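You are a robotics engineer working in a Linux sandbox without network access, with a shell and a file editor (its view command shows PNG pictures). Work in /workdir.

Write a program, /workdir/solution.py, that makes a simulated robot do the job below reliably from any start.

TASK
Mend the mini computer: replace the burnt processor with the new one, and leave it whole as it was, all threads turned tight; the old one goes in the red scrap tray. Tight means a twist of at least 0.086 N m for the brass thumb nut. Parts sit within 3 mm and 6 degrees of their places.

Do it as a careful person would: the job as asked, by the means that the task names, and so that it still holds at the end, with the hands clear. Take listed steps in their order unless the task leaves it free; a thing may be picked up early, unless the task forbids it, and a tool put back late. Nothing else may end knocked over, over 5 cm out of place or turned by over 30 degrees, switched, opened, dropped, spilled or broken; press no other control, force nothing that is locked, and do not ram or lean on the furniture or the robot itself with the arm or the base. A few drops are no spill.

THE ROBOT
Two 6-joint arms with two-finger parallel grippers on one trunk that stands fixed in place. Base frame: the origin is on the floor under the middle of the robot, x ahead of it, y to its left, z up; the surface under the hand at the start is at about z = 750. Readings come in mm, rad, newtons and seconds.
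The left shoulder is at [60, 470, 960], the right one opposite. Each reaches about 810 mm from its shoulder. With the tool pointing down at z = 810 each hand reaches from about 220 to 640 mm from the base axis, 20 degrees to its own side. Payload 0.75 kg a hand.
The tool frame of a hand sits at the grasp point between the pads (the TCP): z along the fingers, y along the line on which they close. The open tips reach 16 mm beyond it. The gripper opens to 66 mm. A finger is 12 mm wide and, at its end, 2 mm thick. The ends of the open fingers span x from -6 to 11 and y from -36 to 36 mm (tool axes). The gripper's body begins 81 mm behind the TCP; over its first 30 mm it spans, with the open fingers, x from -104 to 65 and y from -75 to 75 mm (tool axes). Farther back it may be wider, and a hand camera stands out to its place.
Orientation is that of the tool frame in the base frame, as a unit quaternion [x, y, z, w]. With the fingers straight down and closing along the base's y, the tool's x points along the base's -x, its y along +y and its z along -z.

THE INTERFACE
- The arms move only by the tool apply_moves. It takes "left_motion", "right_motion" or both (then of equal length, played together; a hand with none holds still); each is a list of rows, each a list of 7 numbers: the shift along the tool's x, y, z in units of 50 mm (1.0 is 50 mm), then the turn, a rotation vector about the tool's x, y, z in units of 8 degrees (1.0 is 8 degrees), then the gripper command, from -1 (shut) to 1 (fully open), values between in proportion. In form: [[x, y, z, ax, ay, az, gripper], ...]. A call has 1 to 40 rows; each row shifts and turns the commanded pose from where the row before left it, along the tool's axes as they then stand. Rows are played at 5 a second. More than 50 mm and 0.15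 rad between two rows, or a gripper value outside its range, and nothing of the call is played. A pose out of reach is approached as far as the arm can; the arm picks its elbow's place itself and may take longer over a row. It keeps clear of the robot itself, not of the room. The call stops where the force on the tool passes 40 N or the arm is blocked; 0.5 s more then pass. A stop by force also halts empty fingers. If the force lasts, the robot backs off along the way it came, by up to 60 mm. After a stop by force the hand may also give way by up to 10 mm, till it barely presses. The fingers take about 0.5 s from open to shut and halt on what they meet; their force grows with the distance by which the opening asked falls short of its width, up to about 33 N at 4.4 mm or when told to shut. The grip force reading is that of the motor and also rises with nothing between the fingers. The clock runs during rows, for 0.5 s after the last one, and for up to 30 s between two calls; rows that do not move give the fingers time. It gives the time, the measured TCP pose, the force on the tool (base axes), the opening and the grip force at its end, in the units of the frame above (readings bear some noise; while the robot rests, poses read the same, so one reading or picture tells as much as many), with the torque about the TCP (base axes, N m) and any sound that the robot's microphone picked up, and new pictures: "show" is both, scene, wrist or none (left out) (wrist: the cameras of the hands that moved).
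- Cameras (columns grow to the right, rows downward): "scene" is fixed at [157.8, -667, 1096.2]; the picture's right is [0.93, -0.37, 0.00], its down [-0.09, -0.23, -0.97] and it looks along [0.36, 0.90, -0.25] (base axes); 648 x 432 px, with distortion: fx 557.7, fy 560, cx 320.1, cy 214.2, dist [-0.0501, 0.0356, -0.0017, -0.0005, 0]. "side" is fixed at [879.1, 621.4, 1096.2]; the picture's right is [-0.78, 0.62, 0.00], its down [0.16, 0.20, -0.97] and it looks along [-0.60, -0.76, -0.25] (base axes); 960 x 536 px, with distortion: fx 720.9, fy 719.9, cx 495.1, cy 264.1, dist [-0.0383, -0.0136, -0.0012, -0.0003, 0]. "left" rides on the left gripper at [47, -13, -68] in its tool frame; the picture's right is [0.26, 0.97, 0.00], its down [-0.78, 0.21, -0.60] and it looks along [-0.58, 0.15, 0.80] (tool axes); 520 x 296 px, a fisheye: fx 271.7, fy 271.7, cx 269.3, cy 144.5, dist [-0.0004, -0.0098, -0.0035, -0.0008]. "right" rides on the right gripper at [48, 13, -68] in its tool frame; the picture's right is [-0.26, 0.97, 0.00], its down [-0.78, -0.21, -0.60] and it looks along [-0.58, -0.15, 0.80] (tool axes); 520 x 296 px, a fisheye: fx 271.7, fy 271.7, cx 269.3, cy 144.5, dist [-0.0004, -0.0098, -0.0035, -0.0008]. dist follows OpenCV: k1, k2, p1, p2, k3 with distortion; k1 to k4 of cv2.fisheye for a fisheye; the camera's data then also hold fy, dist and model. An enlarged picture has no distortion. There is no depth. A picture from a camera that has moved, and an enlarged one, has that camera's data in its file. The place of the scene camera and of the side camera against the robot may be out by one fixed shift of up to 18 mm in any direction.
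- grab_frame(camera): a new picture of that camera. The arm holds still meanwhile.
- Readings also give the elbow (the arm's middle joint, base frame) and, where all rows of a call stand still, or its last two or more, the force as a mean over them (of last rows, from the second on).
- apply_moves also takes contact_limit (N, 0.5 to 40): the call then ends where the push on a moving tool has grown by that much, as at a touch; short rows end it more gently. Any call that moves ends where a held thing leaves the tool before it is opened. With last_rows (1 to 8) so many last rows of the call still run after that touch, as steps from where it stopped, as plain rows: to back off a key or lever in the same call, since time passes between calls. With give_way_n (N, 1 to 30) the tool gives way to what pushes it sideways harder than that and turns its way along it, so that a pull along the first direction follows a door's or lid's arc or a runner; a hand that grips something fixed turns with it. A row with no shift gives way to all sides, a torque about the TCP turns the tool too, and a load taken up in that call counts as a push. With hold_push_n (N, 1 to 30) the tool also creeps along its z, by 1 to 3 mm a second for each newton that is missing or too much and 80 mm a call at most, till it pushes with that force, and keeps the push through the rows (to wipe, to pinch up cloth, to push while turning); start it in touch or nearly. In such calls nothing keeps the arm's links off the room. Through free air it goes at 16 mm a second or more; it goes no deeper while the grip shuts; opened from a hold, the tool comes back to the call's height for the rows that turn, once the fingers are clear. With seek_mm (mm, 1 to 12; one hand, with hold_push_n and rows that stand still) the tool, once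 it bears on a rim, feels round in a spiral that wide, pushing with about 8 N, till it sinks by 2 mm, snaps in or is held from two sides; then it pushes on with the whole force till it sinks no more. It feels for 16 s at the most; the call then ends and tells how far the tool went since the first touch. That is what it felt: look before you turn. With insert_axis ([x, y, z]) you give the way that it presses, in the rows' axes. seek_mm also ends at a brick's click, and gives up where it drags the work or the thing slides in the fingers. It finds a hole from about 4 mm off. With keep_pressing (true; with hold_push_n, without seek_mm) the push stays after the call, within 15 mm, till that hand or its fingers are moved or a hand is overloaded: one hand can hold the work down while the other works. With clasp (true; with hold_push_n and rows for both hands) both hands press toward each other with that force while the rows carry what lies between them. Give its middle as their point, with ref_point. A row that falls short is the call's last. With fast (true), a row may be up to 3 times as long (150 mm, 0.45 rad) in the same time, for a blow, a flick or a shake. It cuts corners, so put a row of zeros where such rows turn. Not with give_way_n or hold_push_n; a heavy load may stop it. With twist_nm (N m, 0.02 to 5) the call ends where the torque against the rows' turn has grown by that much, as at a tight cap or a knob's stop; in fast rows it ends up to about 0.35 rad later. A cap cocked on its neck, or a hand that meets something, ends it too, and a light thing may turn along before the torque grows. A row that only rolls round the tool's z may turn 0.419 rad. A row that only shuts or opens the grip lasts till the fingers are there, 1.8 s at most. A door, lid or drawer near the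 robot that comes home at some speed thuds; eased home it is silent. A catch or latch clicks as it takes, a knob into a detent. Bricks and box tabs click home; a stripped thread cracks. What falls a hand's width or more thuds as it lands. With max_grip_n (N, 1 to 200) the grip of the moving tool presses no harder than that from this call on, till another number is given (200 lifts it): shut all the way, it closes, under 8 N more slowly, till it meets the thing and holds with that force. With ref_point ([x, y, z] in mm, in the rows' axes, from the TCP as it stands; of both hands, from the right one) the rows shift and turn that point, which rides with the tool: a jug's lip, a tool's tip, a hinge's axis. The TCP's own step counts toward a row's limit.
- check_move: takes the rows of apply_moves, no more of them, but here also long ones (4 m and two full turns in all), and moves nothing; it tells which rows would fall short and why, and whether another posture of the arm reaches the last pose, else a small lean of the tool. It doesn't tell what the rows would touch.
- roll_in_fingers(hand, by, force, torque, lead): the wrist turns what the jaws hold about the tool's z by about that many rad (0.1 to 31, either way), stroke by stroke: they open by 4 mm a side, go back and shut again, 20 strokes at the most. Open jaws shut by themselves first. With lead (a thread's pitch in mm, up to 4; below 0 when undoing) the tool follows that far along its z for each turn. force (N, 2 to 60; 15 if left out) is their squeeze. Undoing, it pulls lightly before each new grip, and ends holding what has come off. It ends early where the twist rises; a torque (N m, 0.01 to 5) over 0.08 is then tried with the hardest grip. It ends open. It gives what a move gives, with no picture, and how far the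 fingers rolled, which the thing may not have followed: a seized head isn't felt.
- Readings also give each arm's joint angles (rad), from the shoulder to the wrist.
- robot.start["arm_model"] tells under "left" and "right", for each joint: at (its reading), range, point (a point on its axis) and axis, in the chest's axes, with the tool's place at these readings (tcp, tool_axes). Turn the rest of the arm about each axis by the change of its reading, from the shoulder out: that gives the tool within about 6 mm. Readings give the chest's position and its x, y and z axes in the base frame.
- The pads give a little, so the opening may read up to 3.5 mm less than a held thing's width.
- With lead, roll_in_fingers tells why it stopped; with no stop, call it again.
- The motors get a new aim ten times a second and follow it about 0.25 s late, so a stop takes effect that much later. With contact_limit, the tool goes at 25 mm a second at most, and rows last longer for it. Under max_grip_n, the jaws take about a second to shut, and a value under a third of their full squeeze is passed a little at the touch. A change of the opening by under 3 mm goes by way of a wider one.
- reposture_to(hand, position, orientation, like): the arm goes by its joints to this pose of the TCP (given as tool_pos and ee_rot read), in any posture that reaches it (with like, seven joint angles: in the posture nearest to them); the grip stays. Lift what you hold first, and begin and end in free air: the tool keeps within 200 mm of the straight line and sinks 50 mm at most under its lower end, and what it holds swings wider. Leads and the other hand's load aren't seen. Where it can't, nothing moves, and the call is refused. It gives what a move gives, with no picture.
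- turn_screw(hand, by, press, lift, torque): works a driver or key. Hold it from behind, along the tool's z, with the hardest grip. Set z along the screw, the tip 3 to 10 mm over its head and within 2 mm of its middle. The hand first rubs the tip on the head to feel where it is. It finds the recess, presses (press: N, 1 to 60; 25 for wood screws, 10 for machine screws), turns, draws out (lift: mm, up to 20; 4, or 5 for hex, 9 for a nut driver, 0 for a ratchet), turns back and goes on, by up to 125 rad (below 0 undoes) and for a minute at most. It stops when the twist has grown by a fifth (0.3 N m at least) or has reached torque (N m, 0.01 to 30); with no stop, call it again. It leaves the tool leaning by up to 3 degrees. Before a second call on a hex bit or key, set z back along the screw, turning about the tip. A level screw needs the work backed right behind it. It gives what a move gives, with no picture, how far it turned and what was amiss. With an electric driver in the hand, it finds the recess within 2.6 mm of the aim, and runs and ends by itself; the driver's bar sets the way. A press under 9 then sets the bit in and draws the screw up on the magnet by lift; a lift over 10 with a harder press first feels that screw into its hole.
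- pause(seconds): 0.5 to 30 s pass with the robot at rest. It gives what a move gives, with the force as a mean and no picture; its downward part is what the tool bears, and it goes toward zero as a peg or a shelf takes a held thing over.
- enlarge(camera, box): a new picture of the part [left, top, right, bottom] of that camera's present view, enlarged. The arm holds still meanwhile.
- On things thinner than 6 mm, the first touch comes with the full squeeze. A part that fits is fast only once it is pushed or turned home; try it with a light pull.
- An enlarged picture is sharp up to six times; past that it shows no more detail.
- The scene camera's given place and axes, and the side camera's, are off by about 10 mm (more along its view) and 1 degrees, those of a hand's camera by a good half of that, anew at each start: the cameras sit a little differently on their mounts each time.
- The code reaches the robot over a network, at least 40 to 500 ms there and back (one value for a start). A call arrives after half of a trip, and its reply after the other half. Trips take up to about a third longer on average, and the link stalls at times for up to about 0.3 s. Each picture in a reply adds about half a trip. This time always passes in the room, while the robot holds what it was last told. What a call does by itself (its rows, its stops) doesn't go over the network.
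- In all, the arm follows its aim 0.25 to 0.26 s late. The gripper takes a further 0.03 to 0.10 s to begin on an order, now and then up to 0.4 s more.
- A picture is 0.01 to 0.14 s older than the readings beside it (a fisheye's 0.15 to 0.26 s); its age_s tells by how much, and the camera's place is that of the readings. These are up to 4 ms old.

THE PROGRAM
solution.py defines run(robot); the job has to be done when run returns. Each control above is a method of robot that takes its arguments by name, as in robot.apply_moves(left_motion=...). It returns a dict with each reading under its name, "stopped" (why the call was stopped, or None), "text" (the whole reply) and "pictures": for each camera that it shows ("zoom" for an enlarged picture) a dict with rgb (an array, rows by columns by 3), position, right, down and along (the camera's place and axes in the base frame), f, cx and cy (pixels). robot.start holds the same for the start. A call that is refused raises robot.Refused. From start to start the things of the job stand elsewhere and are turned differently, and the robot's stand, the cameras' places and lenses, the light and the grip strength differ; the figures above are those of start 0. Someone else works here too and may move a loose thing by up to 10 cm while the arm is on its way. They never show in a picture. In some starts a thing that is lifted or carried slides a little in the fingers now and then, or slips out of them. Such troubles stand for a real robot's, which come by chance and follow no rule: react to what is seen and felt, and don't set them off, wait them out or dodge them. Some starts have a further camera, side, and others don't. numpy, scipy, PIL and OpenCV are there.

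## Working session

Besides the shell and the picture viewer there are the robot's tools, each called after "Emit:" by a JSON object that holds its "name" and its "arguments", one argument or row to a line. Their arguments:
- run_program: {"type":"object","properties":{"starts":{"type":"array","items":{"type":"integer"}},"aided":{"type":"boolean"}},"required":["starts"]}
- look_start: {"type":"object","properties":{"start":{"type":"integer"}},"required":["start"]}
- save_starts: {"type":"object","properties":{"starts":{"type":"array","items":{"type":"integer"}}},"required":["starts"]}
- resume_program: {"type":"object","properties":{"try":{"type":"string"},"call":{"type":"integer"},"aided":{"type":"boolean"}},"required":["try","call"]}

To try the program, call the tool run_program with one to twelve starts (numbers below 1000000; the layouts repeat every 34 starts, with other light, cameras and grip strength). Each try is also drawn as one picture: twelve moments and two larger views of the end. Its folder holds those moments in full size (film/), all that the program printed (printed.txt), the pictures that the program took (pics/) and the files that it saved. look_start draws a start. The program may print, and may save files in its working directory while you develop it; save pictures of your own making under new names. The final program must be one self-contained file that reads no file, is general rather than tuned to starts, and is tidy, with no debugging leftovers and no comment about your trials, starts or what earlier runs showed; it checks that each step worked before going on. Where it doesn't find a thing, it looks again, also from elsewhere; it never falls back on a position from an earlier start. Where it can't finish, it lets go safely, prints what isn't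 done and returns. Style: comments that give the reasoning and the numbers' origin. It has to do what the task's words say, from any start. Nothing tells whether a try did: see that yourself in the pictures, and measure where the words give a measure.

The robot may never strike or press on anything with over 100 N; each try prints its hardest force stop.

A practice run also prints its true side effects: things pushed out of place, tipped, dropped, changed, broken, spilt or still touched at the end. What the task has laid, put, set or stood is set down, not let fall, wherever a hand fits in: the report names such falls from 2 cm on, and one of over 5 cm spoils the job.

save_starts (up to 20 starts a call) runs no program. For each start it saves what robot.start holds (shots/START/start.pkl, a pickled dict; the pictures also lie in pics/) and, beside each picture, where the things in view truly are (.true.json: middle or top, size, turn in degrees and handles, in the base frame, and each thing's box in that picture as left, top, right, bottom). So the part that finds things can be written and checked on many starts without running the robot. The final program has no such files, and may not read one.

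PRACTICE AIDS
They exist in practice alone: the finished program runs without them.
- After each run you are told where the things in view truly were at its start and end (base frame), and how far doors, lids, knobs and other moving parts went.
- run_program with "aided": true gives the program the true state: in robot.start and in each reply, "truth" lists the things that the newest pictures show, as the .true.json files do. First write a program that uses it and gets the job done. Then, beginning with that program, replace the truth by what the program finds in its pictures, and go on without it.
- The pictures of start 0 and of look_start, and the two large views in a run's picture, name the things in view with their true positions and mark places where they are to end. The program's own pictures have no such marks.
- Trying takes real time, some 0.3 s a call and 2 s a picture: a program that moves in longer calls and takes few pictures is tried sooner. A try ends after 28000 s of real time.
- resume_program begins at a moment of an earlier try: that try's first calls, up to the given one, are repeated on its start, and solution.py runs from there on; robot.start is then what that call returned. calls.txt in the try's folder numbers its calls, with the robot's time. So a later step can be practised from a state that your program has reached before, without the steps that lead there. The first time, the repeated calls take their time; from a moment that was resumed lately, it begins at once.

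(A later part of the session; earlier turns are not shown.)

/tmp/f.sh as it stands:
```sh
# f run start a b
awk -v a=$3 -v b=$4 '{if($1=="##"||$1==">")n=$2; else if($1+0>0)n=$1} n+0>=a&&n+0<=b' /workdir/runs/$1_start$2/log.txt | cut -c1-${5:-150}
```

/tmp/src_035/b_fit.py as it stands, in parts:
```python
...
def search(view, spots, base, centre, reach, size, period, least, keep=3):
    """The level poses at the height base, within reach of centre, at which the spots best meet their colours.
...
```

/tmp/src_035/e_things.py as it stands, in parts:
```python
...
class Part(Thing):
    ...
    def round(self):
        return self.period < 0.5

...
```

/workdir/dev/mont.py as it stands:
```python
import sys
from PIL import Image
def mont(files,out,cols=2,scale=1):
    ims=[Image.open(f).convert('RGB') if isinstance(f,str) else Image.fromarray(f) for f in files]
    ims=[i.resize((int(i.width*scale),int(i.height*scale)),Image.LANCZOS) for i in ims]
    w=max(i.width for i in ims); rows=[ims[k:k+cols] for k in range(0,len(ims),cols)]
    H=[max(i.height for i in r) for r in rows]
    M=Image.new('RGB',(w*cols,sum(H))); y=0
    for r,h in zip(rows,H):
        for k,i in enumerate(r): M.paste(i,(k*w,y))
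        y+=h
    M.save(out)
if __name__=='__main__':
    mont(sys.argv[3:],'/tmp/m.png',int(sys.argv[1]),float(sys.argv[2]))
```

```bash
cd /workdir; sed -n '472,560p' runs/035_start231/log.txt | cut -c1-200; echo; sed -n '455,550p' runs/035_start232/log.txt | grep -v ' move ' | cut -c1-220 | awk 'NR<8 || /clamp/' | tail -32
```

```text
=== step 11 put in the clamp bar call 325 t 537.7
> 325 t538 attempt put_in clamp bar
 > 325 t538 take L clamp bar
  326 move [293.8   3.1 792. ]@-64 err [-1.3 -0.4 -1.2] [ 0.5 -0.5 -0.5] F [-6.0, 10.8, 3.1]
  327 fit clamp bar 0.22/203 BAD [-0.3 -8.7  0.9] [ 0.1 -0.3 -3.1]  0.2s
  327 fit clamp bar 0.25/179 BAD [-0.2 -7.4  2.4] [  0.8  -0.1 -12.8]  0.4s
  TROUBLE the clamp bar isn't seen where it should be
 PRINT Setback: the clamp bar isn't seen where it should be.
 > 327 t542 recover clamp bar
  329 move [292.3   2.1 810.8]@-64 err [-1.4  1.7 -2.2] [0.3 0.1 0.3] F [0.4, -3.6, -6.8]
  > 329 t546 refind L computer
   330 move [363.9 152.5 941.9]@-44 err [-2.4 -1.1  0. ] [-0.1  0.3  0.2] F [10.1, -9.8, -2.7]
   331 grip 66.0 -> 66.1 0.0 moved [-1.5  1.6 -0.5]
   332 fit computer 0.89/1379  [-0.  -0.8 -1. ] [-0.2  0.1 -0.1] at [411.5 130.8 749.3]@-87 0.4s
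  > 332 t549 refind L clamp bar
   333 move [267.6  24.3 876.9]@-63 err [-1.4 -2.7 -1.7] [-0.2 -0.6 -0.3] F [-4.7, 11.5, 0.5]
   334 fit clamp bar 0.30/288 BAD [ 3.2 -7.1 -1.1] [ 0.2 -0.6  3.8]  0.2s
   334 fit clamp bar 0.50/288  [ 16.2 -19.2   2.9] [-0.1  4.2 -0.5]  0.3s
 > 334 t552 take L clamp bar
  335 move [285.4 -22.7 795.1]@-64 err [ 1.8  5.3 -2.7] [0.7 0.4 0.1] F [-2.1, 4.2, 2.8]
  336 fit clamp bar 0.44/280 BAD [ 8.5 -0.2  1.7] [ 0.1 -0.5 -0.2]  0.2s
  336 fit clamp bar 0.51/288  [21.2 -0.2 15. ] [-0.3 -5.  -0.2]  0.5s
  337 move [293.6 -39.5 790. ]@-64 err [ 3.  -2.2  5.4] [-0.6 -0.3  0.2] F [-6.6, 15.4, 3.2]
  338 move [293.6 -39.5 790. ]@-64 err [ 1.8 -0.6  2.6] [-0.3 -0.2  0. ] F [1.2, -1.2, 3.1]
  339 move [293.6 -39.5 790. ]@-64 err [ 0.7  1.9 -0.8] [0.3 0.1 0. ] F [-3.1, 6.7, 3.2]
  340 move [293.6 -39.5 790. ]@-64 err [ 0.8 -1.   0.1] [-0.1 -0.1  0. ] F [-2.8, 8.0, 2.2]
  341 fit clamp bar 0.52/265  [ 3.5 -0.2 -2.2] [0.4 0.2 0.1]  0.2s
  342 move [295.  -43.1 787.9]@-64 err [ 0.9  0.9 -0.3] [ 0.  -0.2 -0. ] F [-8.3, 16.7, 1.9]
  343 fit clamp bar 0.50/262  [0.2 0.2 1.1] [ 0.5 -0.3  0.1]  0.2s
  344 move [295.2 -43.1 780.6]@-64 err [-0.1 -0.3 -0.3] [ 0.3  0.  -0.1] F [1.2, -0.9, 5.0]
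  345 grip 0 -> 0.1 26.2 moved [-0.3  0.6 -0.8]
  TROUBLE the fingers didn't close on the clamp bar
 PRINT Setback: the fingers didn't close on the clamp bar.
 > 345 t567 recover clamp bar
  347 grip 8.1 -> 7.8 0.1 moved [-0.9 -0.2 -1.1]
  348 move [293.7 -43.1 798.3]@-64 err [-0.6  0.3 -3.6] [0.2 0.3 0.1] F [2.7, -7.5, -7.6]
  > 348 t571 refind L computer
   349 move [363.1 152.5 940.9]@-44 err [-0.1 -1.1  5.8] [-0.6 -0.2  0.2] F [9.9, -9.9, -1.3]
   350 grip 66.0 -> 66.1 0.0 moved [-1.3  1.4 -0.7]
   351 fit computer 0.88/1376  [0.9 0.3 0.4] [-0.1  0.  -0. ] at [411.9 129.9 749.7]@-87 0.4s
  > 351 t575 refind L clamp bar
   352 move [269.7 -21.2 891.8]@-65 err [-2.1  3.6 -7.1] [ 0.6  0.1 -0.3] F [-6.7, 15.3, -1.2]
   353 fit clamp bar 0.56/288  [11.4 -1.1 -0.7] [ 0.7  0.3 -0.1]  0.2s
 > 353 t579 take L clamp bar
  354 move [299.  -54.2 806.3]@-64 err [ 2.1 -1.2  0.3] [-0.2 -0.3  0.1] F [0.0, -1.2, 4.3]
  355 fit clamp bar 0.61/225  [-4.9  0.8 -0.9] [0.5 0.3 0. ]  0.2s
  356 move [297.8 -49.3 787.4]@-64 err [ 0.2 -1.8  2.1] [-0.2 -0.1  0.3] F [8.7, -18.8, -3.9]
  357 move [297.8 -49.3 787.4]@-64 err [-0.3 -0.6 -1.1] [-0.1 -0.   0.3] F [8.7, -20.7, -3.9]
  358 fit clamp bar 0.49/288  [ 9.8 -0.3 -0.8] [ 0.6  0.1 -0. ]  0.2s
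  359 move [301.7 -58.2 786.6]@-64 err [ 0.   1.2 -2.2] [ 0.2 -0.  -0.3] F [-7.8, 16.6, 2.9]
  360 fit clamp bar 0.54/271  [ 3.1 -0.1 -5. ] [ 0.5  0.6 -0.1]  0.2s
  361 move [303.2 -61.2 781.7]@-64 err [-0.7 -0.6 -0.2] [-0.1  0.1 -0.1] F [-8.7, 20.3, 1.7]
  362 fit clamp bar 0.51/270  [ 3.8  0.4 -3.6] [0.6 0.1 0.1]  0.2s
  363 move [305.1 -64.2 769.7]@-64 err [ 1.7 -1.   1.5] [-0.1 -0.2  0.2] F [-5.5, 12.5, 3.6]
  364 move [304.6 -63.9 769.3]@-64 err [ 1.  -0.9  1.3] [-0.3  0.  -0.1] F [10.8, -23.2, -5.0]
  365 grip 0 -> 0.0 25.3 moved [-2.   0.1  0. ]
  TROUBLE the fingers didn't close on the clamp bar
 PRINT Setback: the fingers didn't close on the clamp bar.
 > 365 t594 recover clamp bar
  367 grip 8.0 -> 8.2 0.0 moved [-0.2  0.8  0. ]
  368 move [303.1 -63.6 790. ]@-65 err [ 0.8 -1.3  0.6] [0.1 0.  0. ] F [5.1, -10.5, -7.2]
  > 368 t598 refind L computer
   369 move [363.4 151.7 941.3]@-44 err [ 0.9 -1.7  4.4] [-0.8 -0.3  0.1] F [9.3, -10.4, -0.5]
   370 grip 66.0 -> 66.0 0.1 moved [-0.8  0.9 -0. ]
   371 fit computer 0.89/1364  [-1.   0.1 -0.1] [-0.1  0.2  0.1] at [411.9 130.9 749.6]@-87 0.2s
  > 371 t602 refind L clamp bar
   372 move [279.5 -42.3 880.9]@-65 err [-2.9  1.6 -6.6] [ 0.8  0.1 -0.3] F [-7.6, 16.3, -0.2]
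   373 fit clamp bar 0.85/288  [ 0.4 -8.6 -5.7] [ 0.6 -0.1 -1.3]  0.2s
 > 373 t605 take L clamp bar
  374 move [297.3 -68.3 790.3]@-66 err [-0.3  1.9  0.9] [ 0.1 -0.1 -0.2] F [-0.4, -1.7, 3.7]
  375 fit clamp bar 0.83/265  [1.3 0.9 1.2] [ 0.5 -0.2  0.1]  0.2s
  376 move [298.9 -69.  773.5]@-66 err [ 0.4 -1.9 -2.4] [ 0.2  0.1 -0.3] F [-8.8, 19.5, 3.1]
  377 move [298.9 -69.  773.5]@-66 err [ 0.1 -2.2  4.7] [-0.6 -0.1  0.2] F [12.1, -26.6, -5.7]
  378 move [298.9 -69.  773.5]@-66 err [-0.4  0.2  0.6] [-0.2 -0.1 -0.2] F [2.1, -2.9, 3.8]
  379 fit clamp bar 0.79/254  [-1.1 -0.2  0.9] [ 0.5 -0.2 -0.1]  0.2s
  380 move [298.3 -68.1 766.1]@-66 err [ 0.4 -1.3  0.9] [-0.1 -0.   0.1] F [-9.3, 20.1, 2.4]
  381 grip 0 -> 11.0 33.6 moved [ 0.9 -0.1 -1.7]
  382 move [299.6 -69.4 777.3]@-66 err [-0.2  0.5 -2.3] [0.1 0.  0. ] F [4.0, -9.7, -6.8] gap 11.0
  383 fit clamp bar 0.75/159  [-0.  -0.1  0.2] [0.4 0.5 0. ] hand [  5.3  -0.1 -16.7] [0.4 0.9 0. ] 0.1s
 > 383 t618 insert L clamp bar
  384 move [412.  136.2 845.8]@-87 err [ 5.1 -1.9  4.9] [-0.9 -0.6  0.4] F [12.1, -11.3, -4.5] gap 11.0
  385 fit computer 0.98/405  [0.5 0.4 0.6] [-0.1  0.1  0.1] at [412.4 130.4 750.2]@-87 0.2s
  385 fit clamp bar 0.74/159  [ 0.1  0.  -0.5] [ 0.4 -0.5 -0.1] hand [  5.4   0.  -17.3] [ 0.4  0.3 -0.1] SEAT [ 2.1  5.  36.4] tilt 1.5 yaw 0.2 0.1s
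  386 move [412.2 135.7 837. ]@-86 err [-1.   0.7 -1.3] [-0.1  0.4  0.1] F [0.3, -1.5, 4.5] gap 11.0
  387 move [412.2 135.7 837. ]@-86 err [-1.   0.7 -1.3] [-0.1  0.4  0.1] F [0.2, -0.2, 2.2] gap 11.0
  388 move [412.2 135.7 837. ]@-86 err [-1.8  2.  -2.3] [0.4 0.5 0.3] F [-5.8, 4.9, 2.0] gap 11.0
  389 move [412.2 135.7 837. ]@-86 err [-1.  -0.2  0.9] [ 0.2 -0.1 -0.1] F [2.8, -2.4, -6.8] gap 11.0
  390 move [412.2 135.7 837. ]@-86 err [-0.1 -2.3  0. ] [-0.3 -0.2  0.1] F [-4.1, 4.3, 3.1] gap 11.0
  391 move [412.2 135.7 837. ]@-86 err [-1.7  0.1 -3.4] [ 0.2  0.5 -0. ] F [1.0, -0.9, 2.6] gap 11.0

=== step 11 put in the clamp bar call 310 t 556.5
> 310 t556 attempt put_in clamp bar
 > 310 t556 take L clamp bar
  312 fit clamp bar 0.87/239  [-0.3  0.9 -0.1] [ 0.2  0.2 -0. ]  0.2s
  314 fit clamp bar 0.78/231  [-0.2 -0.6  0.3] [0.4 0.3 0. ]  0.1s
  318 grip 0 -> 11.0 32.6 moved [-0.9  0.4  0. ]
  320 fit clamp bar 0.73/133  [-0.3  0.1 -0.6] [-0.8 -0.5  0.1] hand [  6.7   0.1 -17.8] [-0.8 -0.4  0.1] 0.1s
 > 320 t572 insert L clamp bar
  322 fit clamp bar 0.65/131  [-0.1 -0.1  0.5] [0.3 0.6 0.2] hand [  6.6  -0.1 -17.3] [0.3 0.2 0.2] SEAT [-2.7  0.5 30.6] tilt 1.8 yaw -0.2 0.1s
  326 fit clamp bar 0.63/138  [ 2.1  0.1 -1. ] [0.2 0.6 0.3] hand [  8.7   0.1 -18.4] [0.2 0.8 0.3] SEAT [ 1.8  0.2 21.5] tilt 0.5 yaw 0.3 0.1s
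  334 fit clamp bar 0.65/132  [-2.  -0.1  0.8] [ 0.1 -0.7 -0. ] hand [  6.7  -0.1 -17.6] [ 0.1  0.1 -0. ] SEAT [-1.  -0.8 24.2] tilt 0.7 yaw -0.5 0.1s
  336 fit clamp bar 0.63/138  [ 1.8  0.1 -0.7] [0.3 0.7 0.3] hand [  8.5   0.1 -18.3] [0.3 0.8 0.3] SEAT [ 2.1  0.  22.2] tilt 0.8 yaw 0.3 0.1s
  338 fit clamp bar 0.65/132  [-1.7 -0.   0.7] [ 0.1 -0.7 -0. ] hand [  6.8  -0.  -17.6] [ 0.1  0.1 -0. ] SEAT [-1.3 -0.6 22.3] tilt 0.7 yaw -0.6 0.1s
  345 fit clamp bar 0.63/139  [ 2.3  0.2 -1. ] [0.1 0.8 0.3] hand [  9.2   0.2 -18.6] [0.1 0.9 0.3] SEAT [ 2.5  0.6 21.5] tilt 1.0 yaw 0.3 0.1s
  353 fit clamp bar 0.60/152  [ 3.   0.5 -1.4] [0.1 0.9 0.5] hand [ 12.1   0.5 -20. ] [0.1 1.8 0.5] SEAT [ 3.5  1.8 21.6] tilt 0.7 yaw 0.2 0.1s
  361 fit clamp bar 0.59/151  [-1.   0.4  0.2] [-0.3 -0.7  0.3] hand [ 11.1   0.4 -19.8] [-0.3  1.2  0.3] SEAT [-1.7  1.2 23.6] tilt 0.7 yaw -0.7 0.1s
  366 fit clamp bar 0.60/145  [-0.7  0.3  0.5] [0.2 0.1 0.4] hand [ 10.5   0.3 -19.3] [0.2 1.3 0.4] SEAT [-0.9 -0.4 23.8] tilt 0.5 yaw 0.1 0.1s
  368 fit clamp bar 0.64/140  [-1.1  0.2  0.3] [ 0.1 -0.3  0.2] hand [  9.4   0.2 -18.9] [0.1 1.  0.2] SEAT [ 0.3 -0.2 18.9] tilt 0.8 yaw -0.2 0.1s
  371 fit clamp bar 0.63/139  [-0.1  0.2  0.1] [0.2 0.  0.2] hand [  9.3   0.2 -18.8] [0.2 1.  0.2] SEAT [ 1.2 -0.4 22.4] tilt 0.2 yaw 0.2 0.1s
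  376 fit clamp bar 0.63/139  [0.  0.2 0.1] [0.1 0.1 0.2] hand [  9.3   0.2 -18.7] [0.1 1.1 0.2] SEAT [-1.1  0.  22.7] tilt 0.3 yaw -0.2 0.1s
  378 fit clamp bar 0.62/143  [ 0.3  0.3 -0.5] [-0.1  0.8  0.3] hand [  9.6   0.3 -19.2] [-0.1  1.9  0.3] SEAT [ 0.2  0.6 17.5] tilt 0.7 yaw 0.4 0.1s
  381 fit clamp bar 0.62/145  [ 0.6  0.3 -0.3] [0.  0.2 0.3] hand [ 10.3   0.3 -19.5] [0.  2.2 0.3] SEAT [ 1.  -0.9 22.2] tilt 0.1 yaw -0.1 0.1s
  383 fit clamp bar 0.60/145  [-0.2  0.3  0.1] [-0.   0.   0.3] hand [ 10.    0.3 -19.4] [-0.   2.2  0.3] SEAT [-1.1  0.2 22.5] tilt 0.1 yaw -0.1 0.1s
  TROUBLE the clamp bar doesn't go onto its seat
 PRINT Setback: the clamp bar doesn't go onto its seat.
 > 383 t652 recover clamp bar
```

```bash
cd /workdir; sed -n '804,1010p' runs/035_start235/log.txt | grep -v -E ' move |fit computer' | cut -c1-200
```

```text
=== step 19 put the burnt processor in the tray call 559 t 1009.4
> 559 t1009 attempt scrap burnt processor
 > 559 t1009 scrap burnt processor
  > 559 t1009 take L burnt processor
   561 fit burnt processor 0.83/248  [0.3 1.1 0.7] [-0.  -0.4  0. ]  0.1s
   563 fit burnt processor 0.80/248  [-0.   0.  -0.3] [ 0.1 -0.3 -0.1]  0.1s
   566 grip 0 -> 36.4 33.0 moved [-0.1 -2.   0.3]
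   568 fit burnt processor 0.76/213  [ 0.9 -0.  -0.2] [ 0.2 -0.9 -0.5] hand [ -3.   -0.  -15.3] [ 0.2 -0.6 -0.5] 0.1s
  ## 569 apply_moves {} ['stopped in row 4 (left hand): the held thing left the tool; the commanded pose is now the measured one']
  TROUBLE the left arm was stopped: stopped in row 4 (left hand): the held thing left the tool; the commanded pose is now the measured one
 PRINT Setback: the left arm was stopped: stopped in row 4 (left hand): the held thing left the tool; the commanded pose is now the measured one.
 > 569 t1026 recover burnt processor
  571 grip 8.1 -> 8.1 0.1 moved [0.1 0.6 0. ]
  > 572 t1030 refind L computer
   574 grip 66.0 -> 66.2 0.1 moved [-0.   1.  -0.2]
  > 575 t1034 refind L burnt processor
   > 575 t1034 seek L burnt processor
    > 581 t1047 examine L burnt processor
    < examine True
  > 587 t1065 refind L scrap tray
   589 fit scrap tray 0.68/326  [ 1.4 -2.3  0.6] [0.1 0.4 0.1]  0.2s
 > 589 t1074 scrap burnt processor
  > 589 t1074 any_grip L burnt processor
  < any_grip ([ -0.   15.1 -13.9]@90,47.40,37.40)
  > 589 t1074 take L burnt processor
   > 589 t1074 any_grip L burnt processor
   < any_grip ([ -0.   15.1 -13.9]@90,47.40,37.40)
   591 fit burnt processor 0.86/186  [-1.7  0.4 -0.1] [0.1 0.1 0.5]  0.1s
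   593 fit burnt processor 0.91/185  [ 0.2  0.2 -0.2] [-0.3 -0.2 -0.4]  0.1s
   595 grip 0 -> 36.3 33.1 moved [0. 0. 0.]
   597 fit burnt processor 0.77/168  [-0.4 -0.2  0.3] [-0.2  0.4  0.4] hand [  7.7  -0.2 -18.5] [  -0.5 -153.9   -0.2] 0.1s
  599 fit burnt processor 0.81/167  [ 0.3 -0.3  0.2] [-0.2  1.3  0.5] hand [  7.3  -0.3 -18.5] [  -0.8 -152.7   -0.1] 0.1s
  599 fit scrap tray 0.66/177  [ 0.7  0.5 -0.1] [ 0.1 -0.   0.4]  0.0s
  TROUBLE the left arm can't reach the place for the burnt processor
 PRINT Setback: the left arm can't reach the place for the burnt processor.
 > 599 t1095 recover burnt processor
  602 fit burnt processor 0.84/167  [-0.4 -0.3  0.2] [-0.2 -0.2  0.5] hand [  7.5  -0.3 -18.9] [  -0.7 -152.8   -0.1] 0.1s
  > 602 t1099 set_down L burnt processor parking
   > 602 t1099 parking L burnt processor
   < parking [416.  372.  749.5]@-16
   604 fit burnt processor 0.87/167  [-0.2 -0.3  0. ] [-0.3 -0.3  0.3] hand [  7.7  -0.3 -19. ] [  -0.5 -153.1   -0.3] 0.1s
   > 607 t1109 let_go L burnt processor None
    608 grip 48 -> 48.6 0.0 moved [-1.5  0.4 -7. ]
    610 fit burnt processor 0.43/222 BAD [2.1 1.3 4.5] [1.9 0.3 3.5]  0.1s
    610 fit burnt processor 0.53/222 BAD [-3.1  0.5 11.6] [  2.1 -22.9   2.4]  0.6s
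    > 610 t1112 refind L burnt processor
     612 grip 66.0 -> 65.7 0.0 moved [0. 0. 0.]
     613 fit burnt processor 0.31/218 BAD [2.6 0.6 0.7] [-0.2 -1.4  1.4]  0.1s
     613 fit burnt processor 0.44/211 BAD [-2.2  0.9 -5.6] [ -0.3 -45.9  -2.9]  0.4s
     615 fit burnt processor 0.44/267 BAD [-0.7 -0.2  1.2] [ 2.  -5.6  1.2]  0.1s
     615 fit burnt processor 0.56/174  [-3.4 -1.   0.8] [  1.1  -4.6 -14.5]  0.4s
     > 615 t1121 seek L burnt processor
      > 621 t1135 examine L burnt processor
      < examine True
  > 627 t1152 refind L computer
  > 629 t1160 refind L burnt processor
   631 fit burnt processor 0.77/222  [-0.2 -0.1 -1.4] [-0.2  0.7 -0.2]  0.1s
   633 fit burnt processor 0.78/222  [-0.3  0.5  0. ] [1.3 0.3 0.5]  0.1s
   > 633 t1166 seek L burnt processor
    > 639 t1180 examine L burnt processor
    < examine True
  > 645 t1197 refind L scrap tray
   647 fit scrap tray 0.69/326  [-1.7 -0.   0.3] [ 0.2  0.4 -0.5]  0.1s
 > 647 t1206 scrap burnt processor
  > 647 t1206 any_grip L burnt processor
  < any_grip ([-22.7  -0.   -9.9]@-0,47.40,37.40)
  > 647 t1206 take L burnt processor
   > 647 t1206 any_grip L burnt processor
   < any_grip ([-22.7  -0.   -9.9]@-0,47.40,37.40)
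   649 fit burnt processor 0.80/185  [-0.3  0.5 -0.3] [0.5 2.6 0.6]  0.1s
   651 fit burnt processor 0.79/185  [-0.3 -0.  -0. ] [ 0.4  0.1 -0.2]  0.1s
   653 grip 0 -> 36.0 32.7 moved [-0.3 -0.3 -0.2]
   655 fit burnt processor 0.79/154  [1.3 0.4 0.5] [0.3 0.5 0.8] hand [-10.8   0.4 -23.8] [  1.1 139.   -0. ] 0.1s
  657 fit burnt processor 0.82/154  [-0.6  0.1 -1. ] [ 0.1 -2.9  0.4] hand [-11.1   0.1 -22.6] [  0.6 136.1   0. ] 0.1s
  657 fit scrap tray 0.73/137  [ 0.6 -0.1 -0.4] [0.3 0.3 0.1]  0.1s
  TROUBLE the left arm can't reach the place for the burnt processor
 PRINT Setback: the left arm can't reach the place for the burnt processor.
 > 657 t1225 recover burnt processor
  660 fit burnt processor 0.80/154  [ 0.1  0.2 -0.1] [ 0.  -1.   0.5] hand [-11.2   0.2 -22.6] [  0.6 135.1   0.2] 0.1s
  > 660 t1228 set_down L burnt processor parking
   > 660 t1228 parking L burnt processor
   < parking [416.  364.  749.5]@-96
   662 fit burnt processor 0.85/155  [0.2 0.2 0. ] [ 0.1 -0.3  0.5] hand [-11.3   0.2 -22.7] [  0.7 134.8   0.1] 0.1s
   > 664 t1239 let_go L burnt processor None
    665 grip 48 -> 48.4 0.1 moved [ 0.7  0.5 -2.5]
    667 fit burnt processor 0.32/185 BAD [1.5 0.6 0.2] [ 1.5 -1.8 -0. ]  0.1s
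    667 fit burnt processor 0.52/148 BAD [ 4.6 -3.2 -6.9] [ 0.5 16.5 -0.7]  0.5s
    > 667 t1242 refind L burnt processor
     669 grip 66.0 -> 66.0 0.0 moved [-0.7  0.2 -0.5]
     670 fit burnt processor 0.31/226 BAD [ 2.4 -4.2  2.2] [-0.4  2.6  0.5]  0.1s
     670 fit burnt processor 0.38/264 BAD [ 4.9  0.4 -1. ] [-5.3 11.2  5.6]  0.4s
     672 fit burnt processor 0.34/217 BAD [ 0.4 -4.3 -1.9] [ 0.2  4.  -1.6]  0.1s
     672 fit burnt processor 0.47/248 BAD [  8.5  -5.6 -15.1] [-20.9 -24.1 -10.3]  0.4s
     > 672 t1252 seek L burnt processor
      > 678 t1267 examine L burnt processor
      < examine True
  > 684 t1284 refind L computer
  > 686 t1291 refind L burnt processor
   688 fit burnt processor 0.80/248  [ 0.1 -0.4  2.1] [ 1.3 -0.2 -0.3]  0.1s
  > 688 t1294 refind L scrap tray
   690 fit scrap tray 0.69/326  [-0.4  0.2 -0.1] [ 0.3  0.4 -0.1]  0.1s
 > 690 t1298 scrap burnt processor
  > 690 t1298 take L burnt processor
   692 fit burnt processor 0.81/248  [ 0.3  0.3 -1.7] [ 0.5 -0.2  0. ]  0.1s
   694 fit burnt processor 0.77/248  [-1.   0.2  0.1] [ 0.5 -0.1 -0.1]  0.2s
   696 grip 0 -> 36.4 33.2 moved [ 0.2  4.  -0.7]
   698 fit burnt processor 0.73/212  [-0.2 -0.   0.1] [-0.4  0.4 -0.2] hand [ -2.1   0.  -14.9] [ -1.1  -0.6 179.8] 0.1s
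  700 fit burnt processor 0.79/213  [0.2 0.  0.1] [-0.4 -0.9 -0.2] hand [ -2.3  -0.  -14.8] [  0.3  -0.6 179.8] 0.1s
  700 fit scrap tray 0.78/170  [ 0.8 -1.6  1.4] [-2.8  0.   0.1]  0.1s
  702 fit burnt processor 0.80/213  [-0.  0. -0.] [-0.4  0.  -0.1] hand [ -2.3  -0.  -14.8] [  0.3  -0.7 179.9] 0.1s
  702 fit scrap tray 0.72/179  [ 0.2  0.3 -0.7] [ 0.2  0.5 -0.2]  0.2s
  > 704 t1323 let_go L burnt processor None
   705 grip 48 -> 48.1 0.1 moved [ 0.2 -0.8 -0.7]
```

```bash
cd /workdir; R=runs/035_start232; python dev/mont.py 2 1.5 $R/334_v.jpg $R/336_v.jpg $R/353_v.jpg $R/378_v.jpg; sed -n '550,620p' $R/log.txt | grep -v ' move ' | grep clamp| cut -c1-220
```

```text
  386 fit clamp bar 0.64/138  [-1.3  0.1  0.7] [ 0.5 -0.4  0.2] hand [  8.7   0.1 -18.6] [0.5 1.7 0.2] 0.1s
  > 386 t656 set_down L clamp bar parking
   > 386 t656 parking L clamp bar
   388 fit clamp bar 0.73/132  [-2.2 -0.1  1.1] [ 0.1 -0.5 -0. ] hand [  6.6  -0.1 -17.4] [ 0.1  1.3 -0. ] 0.1s
   > 390 t664 let_go L clamp bar None
    393 fit clamp bar 0.84/233  [-0.1  0.9 -0.1] [0.3 0.3 0.1]  0.2s
  > 396 t674 refind L clamp bar
   398 fit clamp bar 0.83/288  [ 0.4 -0.5 -1.6] [ 0.9 -0.7 -0.1]  0.2s
 > 398 t677 take L clamp bar
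  400 fit clamp bar 0.71/228  [-0.3 -0.   2.1] [ 0.5 -0.2  0. ]  0.2s
  404 fit clamp bar 0.77/231  [-0.5 -0.2 -0. ] [0.4 0.4 0. ]  0.2s
  408 fit clamp bar 0.73/128  [ 0.7  0.  -0.4] [-0.7 -0.5 -0.1] hand [  6.4   0.  -18.2] [-0.7 -0.1 -0.1] 0.1s
 > 408 t690 insert L clamp bar
  410 fit clamp bar 0.68/129  [ 0.1 -0.1  0.4] [0.6 0.7 0.1] hand [  6.5  -0.1 -17.8] [0.6 0.5 0.1] SEAT [-0.4 -2.  31.5] tilt 1.9 yaw 0.1 0.1s
  418 fit clamp bar 0.67/128  [-0.2 -0.1  0.1] [ 0.3 -0.  -0. ] hand [  6.4  -0.1 -17.7] [ 0.3  0.5 -0. ] SEAT [-0.7 -1.  22.5] tilt 0.3 yaw 0.1 0.1s
  421 fit clamp bar 0.65/140  [ 2.5  0.1 -1.3] [0.  0.5 0.2] hand [  8.8   0.1 -19.1] [0.  1.  0.2] SEAT [ 1.6 -0.2 20.8] tilt 0.9 yaw 0.4 0.1s
  427 fit clamp bar 0.63/138  [-0.1  0.2 -0. ] [ 0.2 -0.   0.2] hand [  8.7   0.2 -19.1] [0.2 1.  0.2] SEAT [-0.4  0.2 22.4] tilt 0.5 yaw 0.1 0.1s
  429 fit clamp bar 0.64/141  [ 0.4  0.2 -0.4] [0.1 0.9 0.3] hand [  9.2   0.2 -19.5] [0.1 1.9 0.3] SEAT [ 1.6 -0.1 14.2] tilt 0.7 yaw 0.0 0.1s
  432 fit clamp bar 0.63/143  [ 0.5  0.3 -0.2] [0.2 0.3 0.3] hand [  9.7   0.3 -19.7] [0.2 2.2 0.3] SEAT [ 0.  -0.2 21.6] tilt 0.3 yaw -0.1 0.1s
  434 fit clamp bar 0.62/143  [-0.1  0.3 -0.3] [-0.1  0.4  0.3] hand [  9.5   0.3 -20. ] [-0.1  2.5  0.3] SEAT [ 0.5  0.8 17.5] tilt 0.2 yaw -0.2 0.1s
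  438 fit clamp bar 0.66/131  [-3.1 -0.   1.4] [ 0.3 -0.4  0.1] hand [  6.5  -0.  -18.4] [0.3 2.2 0.1] SEAT [-2.5 -0.6 24.7] tilt 0.6 yaw -0.0 0.1s
```

View /tmp/m.png

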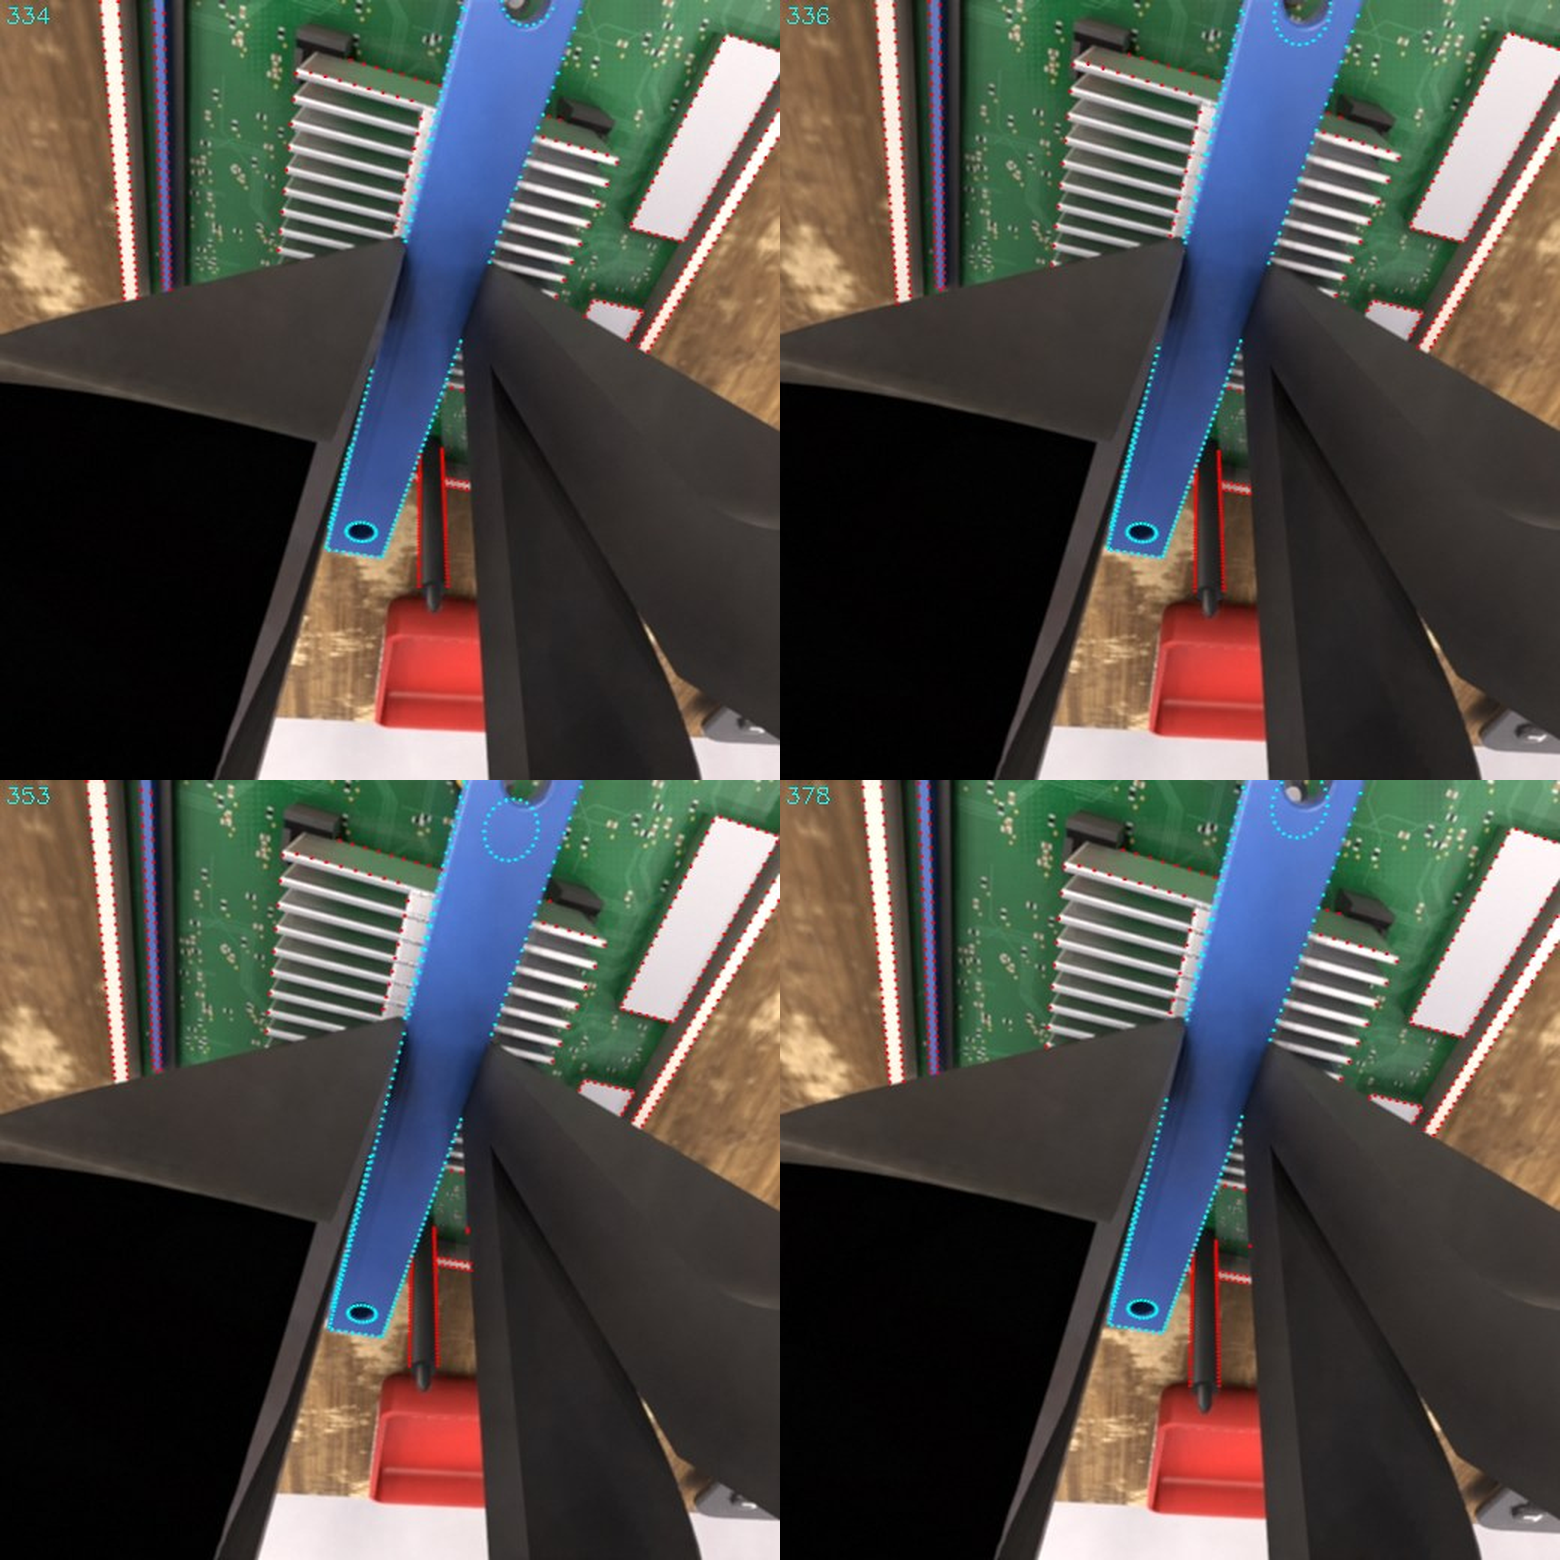

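```bash
cd /workdir; cat > /tmp/sc.py <<'E'
import glob,re,numpy as np,collections
S=collections.defaultdict(list)
for R in sorted(glob.glob('/workdir/runs/03[345]_start*')):
    for l in open(R+'/log.txt'):
        g=re.search(r'(\d+) fit (.*?) (\d\.\d\d)/(\d+) (BAD)? \[(.*?)\] \[(.*?)\](.*)',l)
        if g and not g.group(5):
            k='held' if 'hand' in g.group(8) else 'seat' if 'SEAT' in g.group(8) else 'free'
            S[g.group(2).rstrip('01'),k].append((float(g.group(3)),R[-3:],g.group(1),round(np.linalg.norm(np.array(g.group(6).split(),float)))))
for k,v in sorted(S.items()):
    s=np.array([x[0] for x in v]); print(k,len(v),np.percentile(s,[1,5,25,50]).round(2),[('%.2f %s/%s %d'%x) for x in sorted(v)[:9 if k==('clamp bar','free') else 4]])
print([x for x in sorted(S['clamp bar','free'])[:30]])
E
python /tmp/sc.py
```

```text
('burnt processor', 'free') 238 [0.76 0.77 0.81 0.83] ['0.56 235/615 4', '0.60 218/760 11', '0.76 207/756 3', '0.76 211/654 1']
('burnt processor', 'held') 238 [0.68 0.74 0.78 0.81] ['0.65 212/747 6', '0.68 221/605 2', '0.68 229/291 1', '0.69 232/247 2']
('burnt processor', 'seat') 124 [0.79 0.81 0.84 0.88] ['0.74 221/600 1', '0.79 207/248 1', '0.79 221/598 1', '0.80 205/291 1']
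('chip rest', 'free') 76 [0.64 0.77 0.82 0.88] ['0.62 223/50 6', '0.65 223/80 3', '0.75 236/32 2', '0.76 220/32 2']
('chip rest', 'held') 26 [0.69 0.71 0.82 0.88] ['0.69 229/42 1', '0.70 212/703 0', '0.74 229/40 1', '0.76 229/677 0']
('clamp bar', 'free') 137 [0.49 0.52 0.68 0.76] ['0.49 231/358 10', '0.49 233/287 8', '0.50 231/334 25', '0.50 231/343 1', '0.51 231/336 26', '0.51 231/362 5', '0.52 231/341 4', '0.52 233/295 4', '0.54 231/360 6']
('clamp bar', 'held') 321 [0.59 0.62 0.68 0.73] ['0.56 233/301 1', '0.57 233/299 3', '0.59 212/278 2', '0.59 232/361 1']
('clamp bar', 'seat') 112 [0.66 0.69 0.73 0.78] ['0.65 227/429 2', '0.66 212/274 0', '0.66 227/744 1', '0.67 218/335 1']
('computer', 'free') 4546 [0.7  0.75 0.83 0.88] ['0.56 219/887 8', '0.57 215/645 3', '0.58 215/647 1', '0.59 219/752 10']
('fan bracket', 'free') 121 [0.61 0.85 0.88 0.9 ] ['0.56 215/806 1', '0.58 215/804 3', '0.75 215/799 2', '0.76 215/801 2']
('fan bracket', 'held') 255 [0.77 0.79 0.82 0.83] ['0.75 207/41 1', '0.76 211/600 0', '0.76 229/639 0', '0.77 211/592 0']
('fan bracket', 'seat') 108 [0.83 0.85 0.87 0.89] ['0.83 212/79 0', '0.83 236/586 0', '0.84 207/37 0', '0.84 222/52 0']
('heat sink', 'free') 122 [0.82 0.84 0.88 0.91] ['0.82 209/301 1', '0.82 215/277 1', '0.83 209/242 1', '0.83 215/231 1']
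('heat sink', 'held') 301 [0.79 0.81 0.85 0.88] ['0.76 209/237 0', '0.77 235/199 0', '0.78 215/226 0', '0.79 209/305 0']
('heat sink', 'seat') 110 [0.83 0.86 0.9  0.92] ['0.81 204/238 0', '0.83 204/319 1', '0.84 204/236 0', '0.84 209/227 0']
('new processor', 'free') 134 [0.61 0.78 0.87 0.92] ['0.56 227/541 4', '0.61 207/314 12', '0.61 207/320 3', '0.66 207/316 5']
('new processor', 'held') 193 [0.69 0.71 0.76 0.8 ] ['0.66 235/238 0', '0.68 227/534 2', '0.69 207/362 0', '0.69 207/370 0']
('new processor', 'seat') 72 [0.78 0.81 0.85 0.88] ['0.78 221/635 1', '0.78 239/315 1', '0.79 205/328 0', '0.81 206/279 0']
('nut', 'free') 284 [0.59 0.75 0.82 0.85] ['0.57 215/664 10', '0.58 215/662 17', '0.58 227/772 1', '0.59 227/781 2']
('nut', 'held') 648 [0.59 0.77 0.85 0.88] ['0.56 227/902 12', '0.57 227/418 18', '0.57 227/787 1', '0.57 227/795 1']
('nut', 'seat') 1699 [0.72 0.76 0.81 0.84] ['0.60 236/434 1', '0.61 221/482 17', '0.67 215/570 2', '0.67 229/604 0']
('scrap tray', 'free') 136 [0.56 0.58 0.65 0.72] ['0.56 210/21 11', '0.56 217/586 2', '0.56 232/21 9', '0.57 211/21 16']
[(0.49, '231', '358', 10), (0.49, '233', '287', 8), (0.5, '231', '334', 25), (0.5, '231', '343', 1), (0.51, '231', '336', 26), (0.51, '231', '362', 5), (0.52, '231', '341', 4), (0.52, '233', '295', 4), (0.54, '231', '360', 6), (0.54, '233', '289', 9), (0.56, '231', '353', 11), (0.56, '233', '292', 9), (0.57, '227', '726', 1), (0.59, '221', '579', 1), (0.61, '227', '702', 6), (0.61, '231', '355', 5), (0.62, '227', '650', 1), (0.63, '220', '317', 1), (0.63, '227', '451', 2), (0.63, '239', '385', 1), (0.64, '221', '670', 4), (0.64, '227', '724', 2), (0.66, '225', '298', 1), (0.66, '227', '685', 3), (0.66, '227', '704', 2), (0.66, '228', '298', 0), (0.67, '213', '215', 2), (0.67, '213', '344', 0), (0.68, '212',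 '381', 1), (0.68, '213', '336', 1)]
```

```bash
cd /workdir; /tmp/f.sh 035 233 284 312 200 | grep -v ' move '; R=runs/035_start233; python dev/mont.py 3 1 $R/287_v.jpg $R/289_v.jpg $R/292_v.jpg $R/295_v.jpg $R/299_v.jpg $R/301_v.jpg
```

```text
  285 fit computer 0.94/568  [0.4 0.2 0.3] [-0.1  0.1 -0. ] at [415.8 136.9 749.9]@-85 0.4s
  285 fit heat sink 0.94/572  [0.  0.  0.1] [ 0.1 -0.1  0. ]  SEAT [0.3 0.5 0.2] tilt 0.1 yaw 0.0 0.1s
< attempt True
=== step 11 put in the clamp bar call 285 t 409.8
> 285 t410 attempt put_in clamp bar
 > 285 t410 take L clamp bar
  287 fit clamp bar 0.49/220  [-7.3 -3.4 -1.3] [ 0.2  0.4 -0.5]  0.1s
  289 fit clamp bar 0.44/245 BAD [-3.3 -0.3 -0.5] [-0.2  0.3 -0.3]  0.2s
  289 fit clamp bar 0.54/220  [-9.3 -0.4  1.2] [ 3.3  0.9 -0.3]  0.6s
  292 fit clamp bar 0.56/222  [-8.1  1.  -2.8] [0.2 0.6 0.2]  0.2s
  295 fit clamp bar 0.52/242  [-3.7 -0.5  1.8] [-0.  -0.  -0.2]  0.2s
  297 grip 0 -> 10.7 31.0 moved [-0.2  0.4 -0.2]
  299 fit clamp bar 0.57/137  [-2.6 -0.   0.7] [-0.2 -0.5  0.1] hand [  4.1  -0.  -16.8] [-0.2 -0.4  0.1] 0.1s
 > 299 t423 insert L clamp bar
  301 fit computer 0.97/414  [ 0.2 -0.1 -0.2] [-0.1  0.1 -0. ] at [415.7 136.7 749.7]@-85 0.2s
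  301 fit clamp bar 0.56/137  [0.5 0.  0.3] [ 0.8 -0.3  0.2] hand [  4.7   0.  -16.5] [ 0.8 -0.6  0.2] SEAT [ 1.4  1.8 35.2] tilt 1.3 yaw 0.1 0.1s
  309 fit computer 0.96/403  [-0.3  0.3  0.2] [-0.   0.1 -0. ] at [416.  137.1 749.9]@-85 0.3s
  309 fit clamp bar 0.60/125  [-6.   0.3 -1.4] [0.7 2.4 0.8] hand [ -1.3   0.3 -18. ] [0.7 1.8 0.8] SEAT [-6.7 -0.4 19.2] tilt 2.7 yaw 0.3 0.1s
  311 fit computer 0.95/405  [ 0.3 -0.6  0.1] [-0.1  0.1  0. ] at [415.4 136.7 750. ]@-85 0.2s
  311 fit clamp bar 0.63/120  [-7.6  0.2 -0.4] [-0.2 -2.2  0.2] hand [ -9.    0.2 -18.2] [-0.2 -0.4  0.2] SEAT [-7.6  0.2 22.3] tilt 2.2 yaw -1.0 0.1s
```

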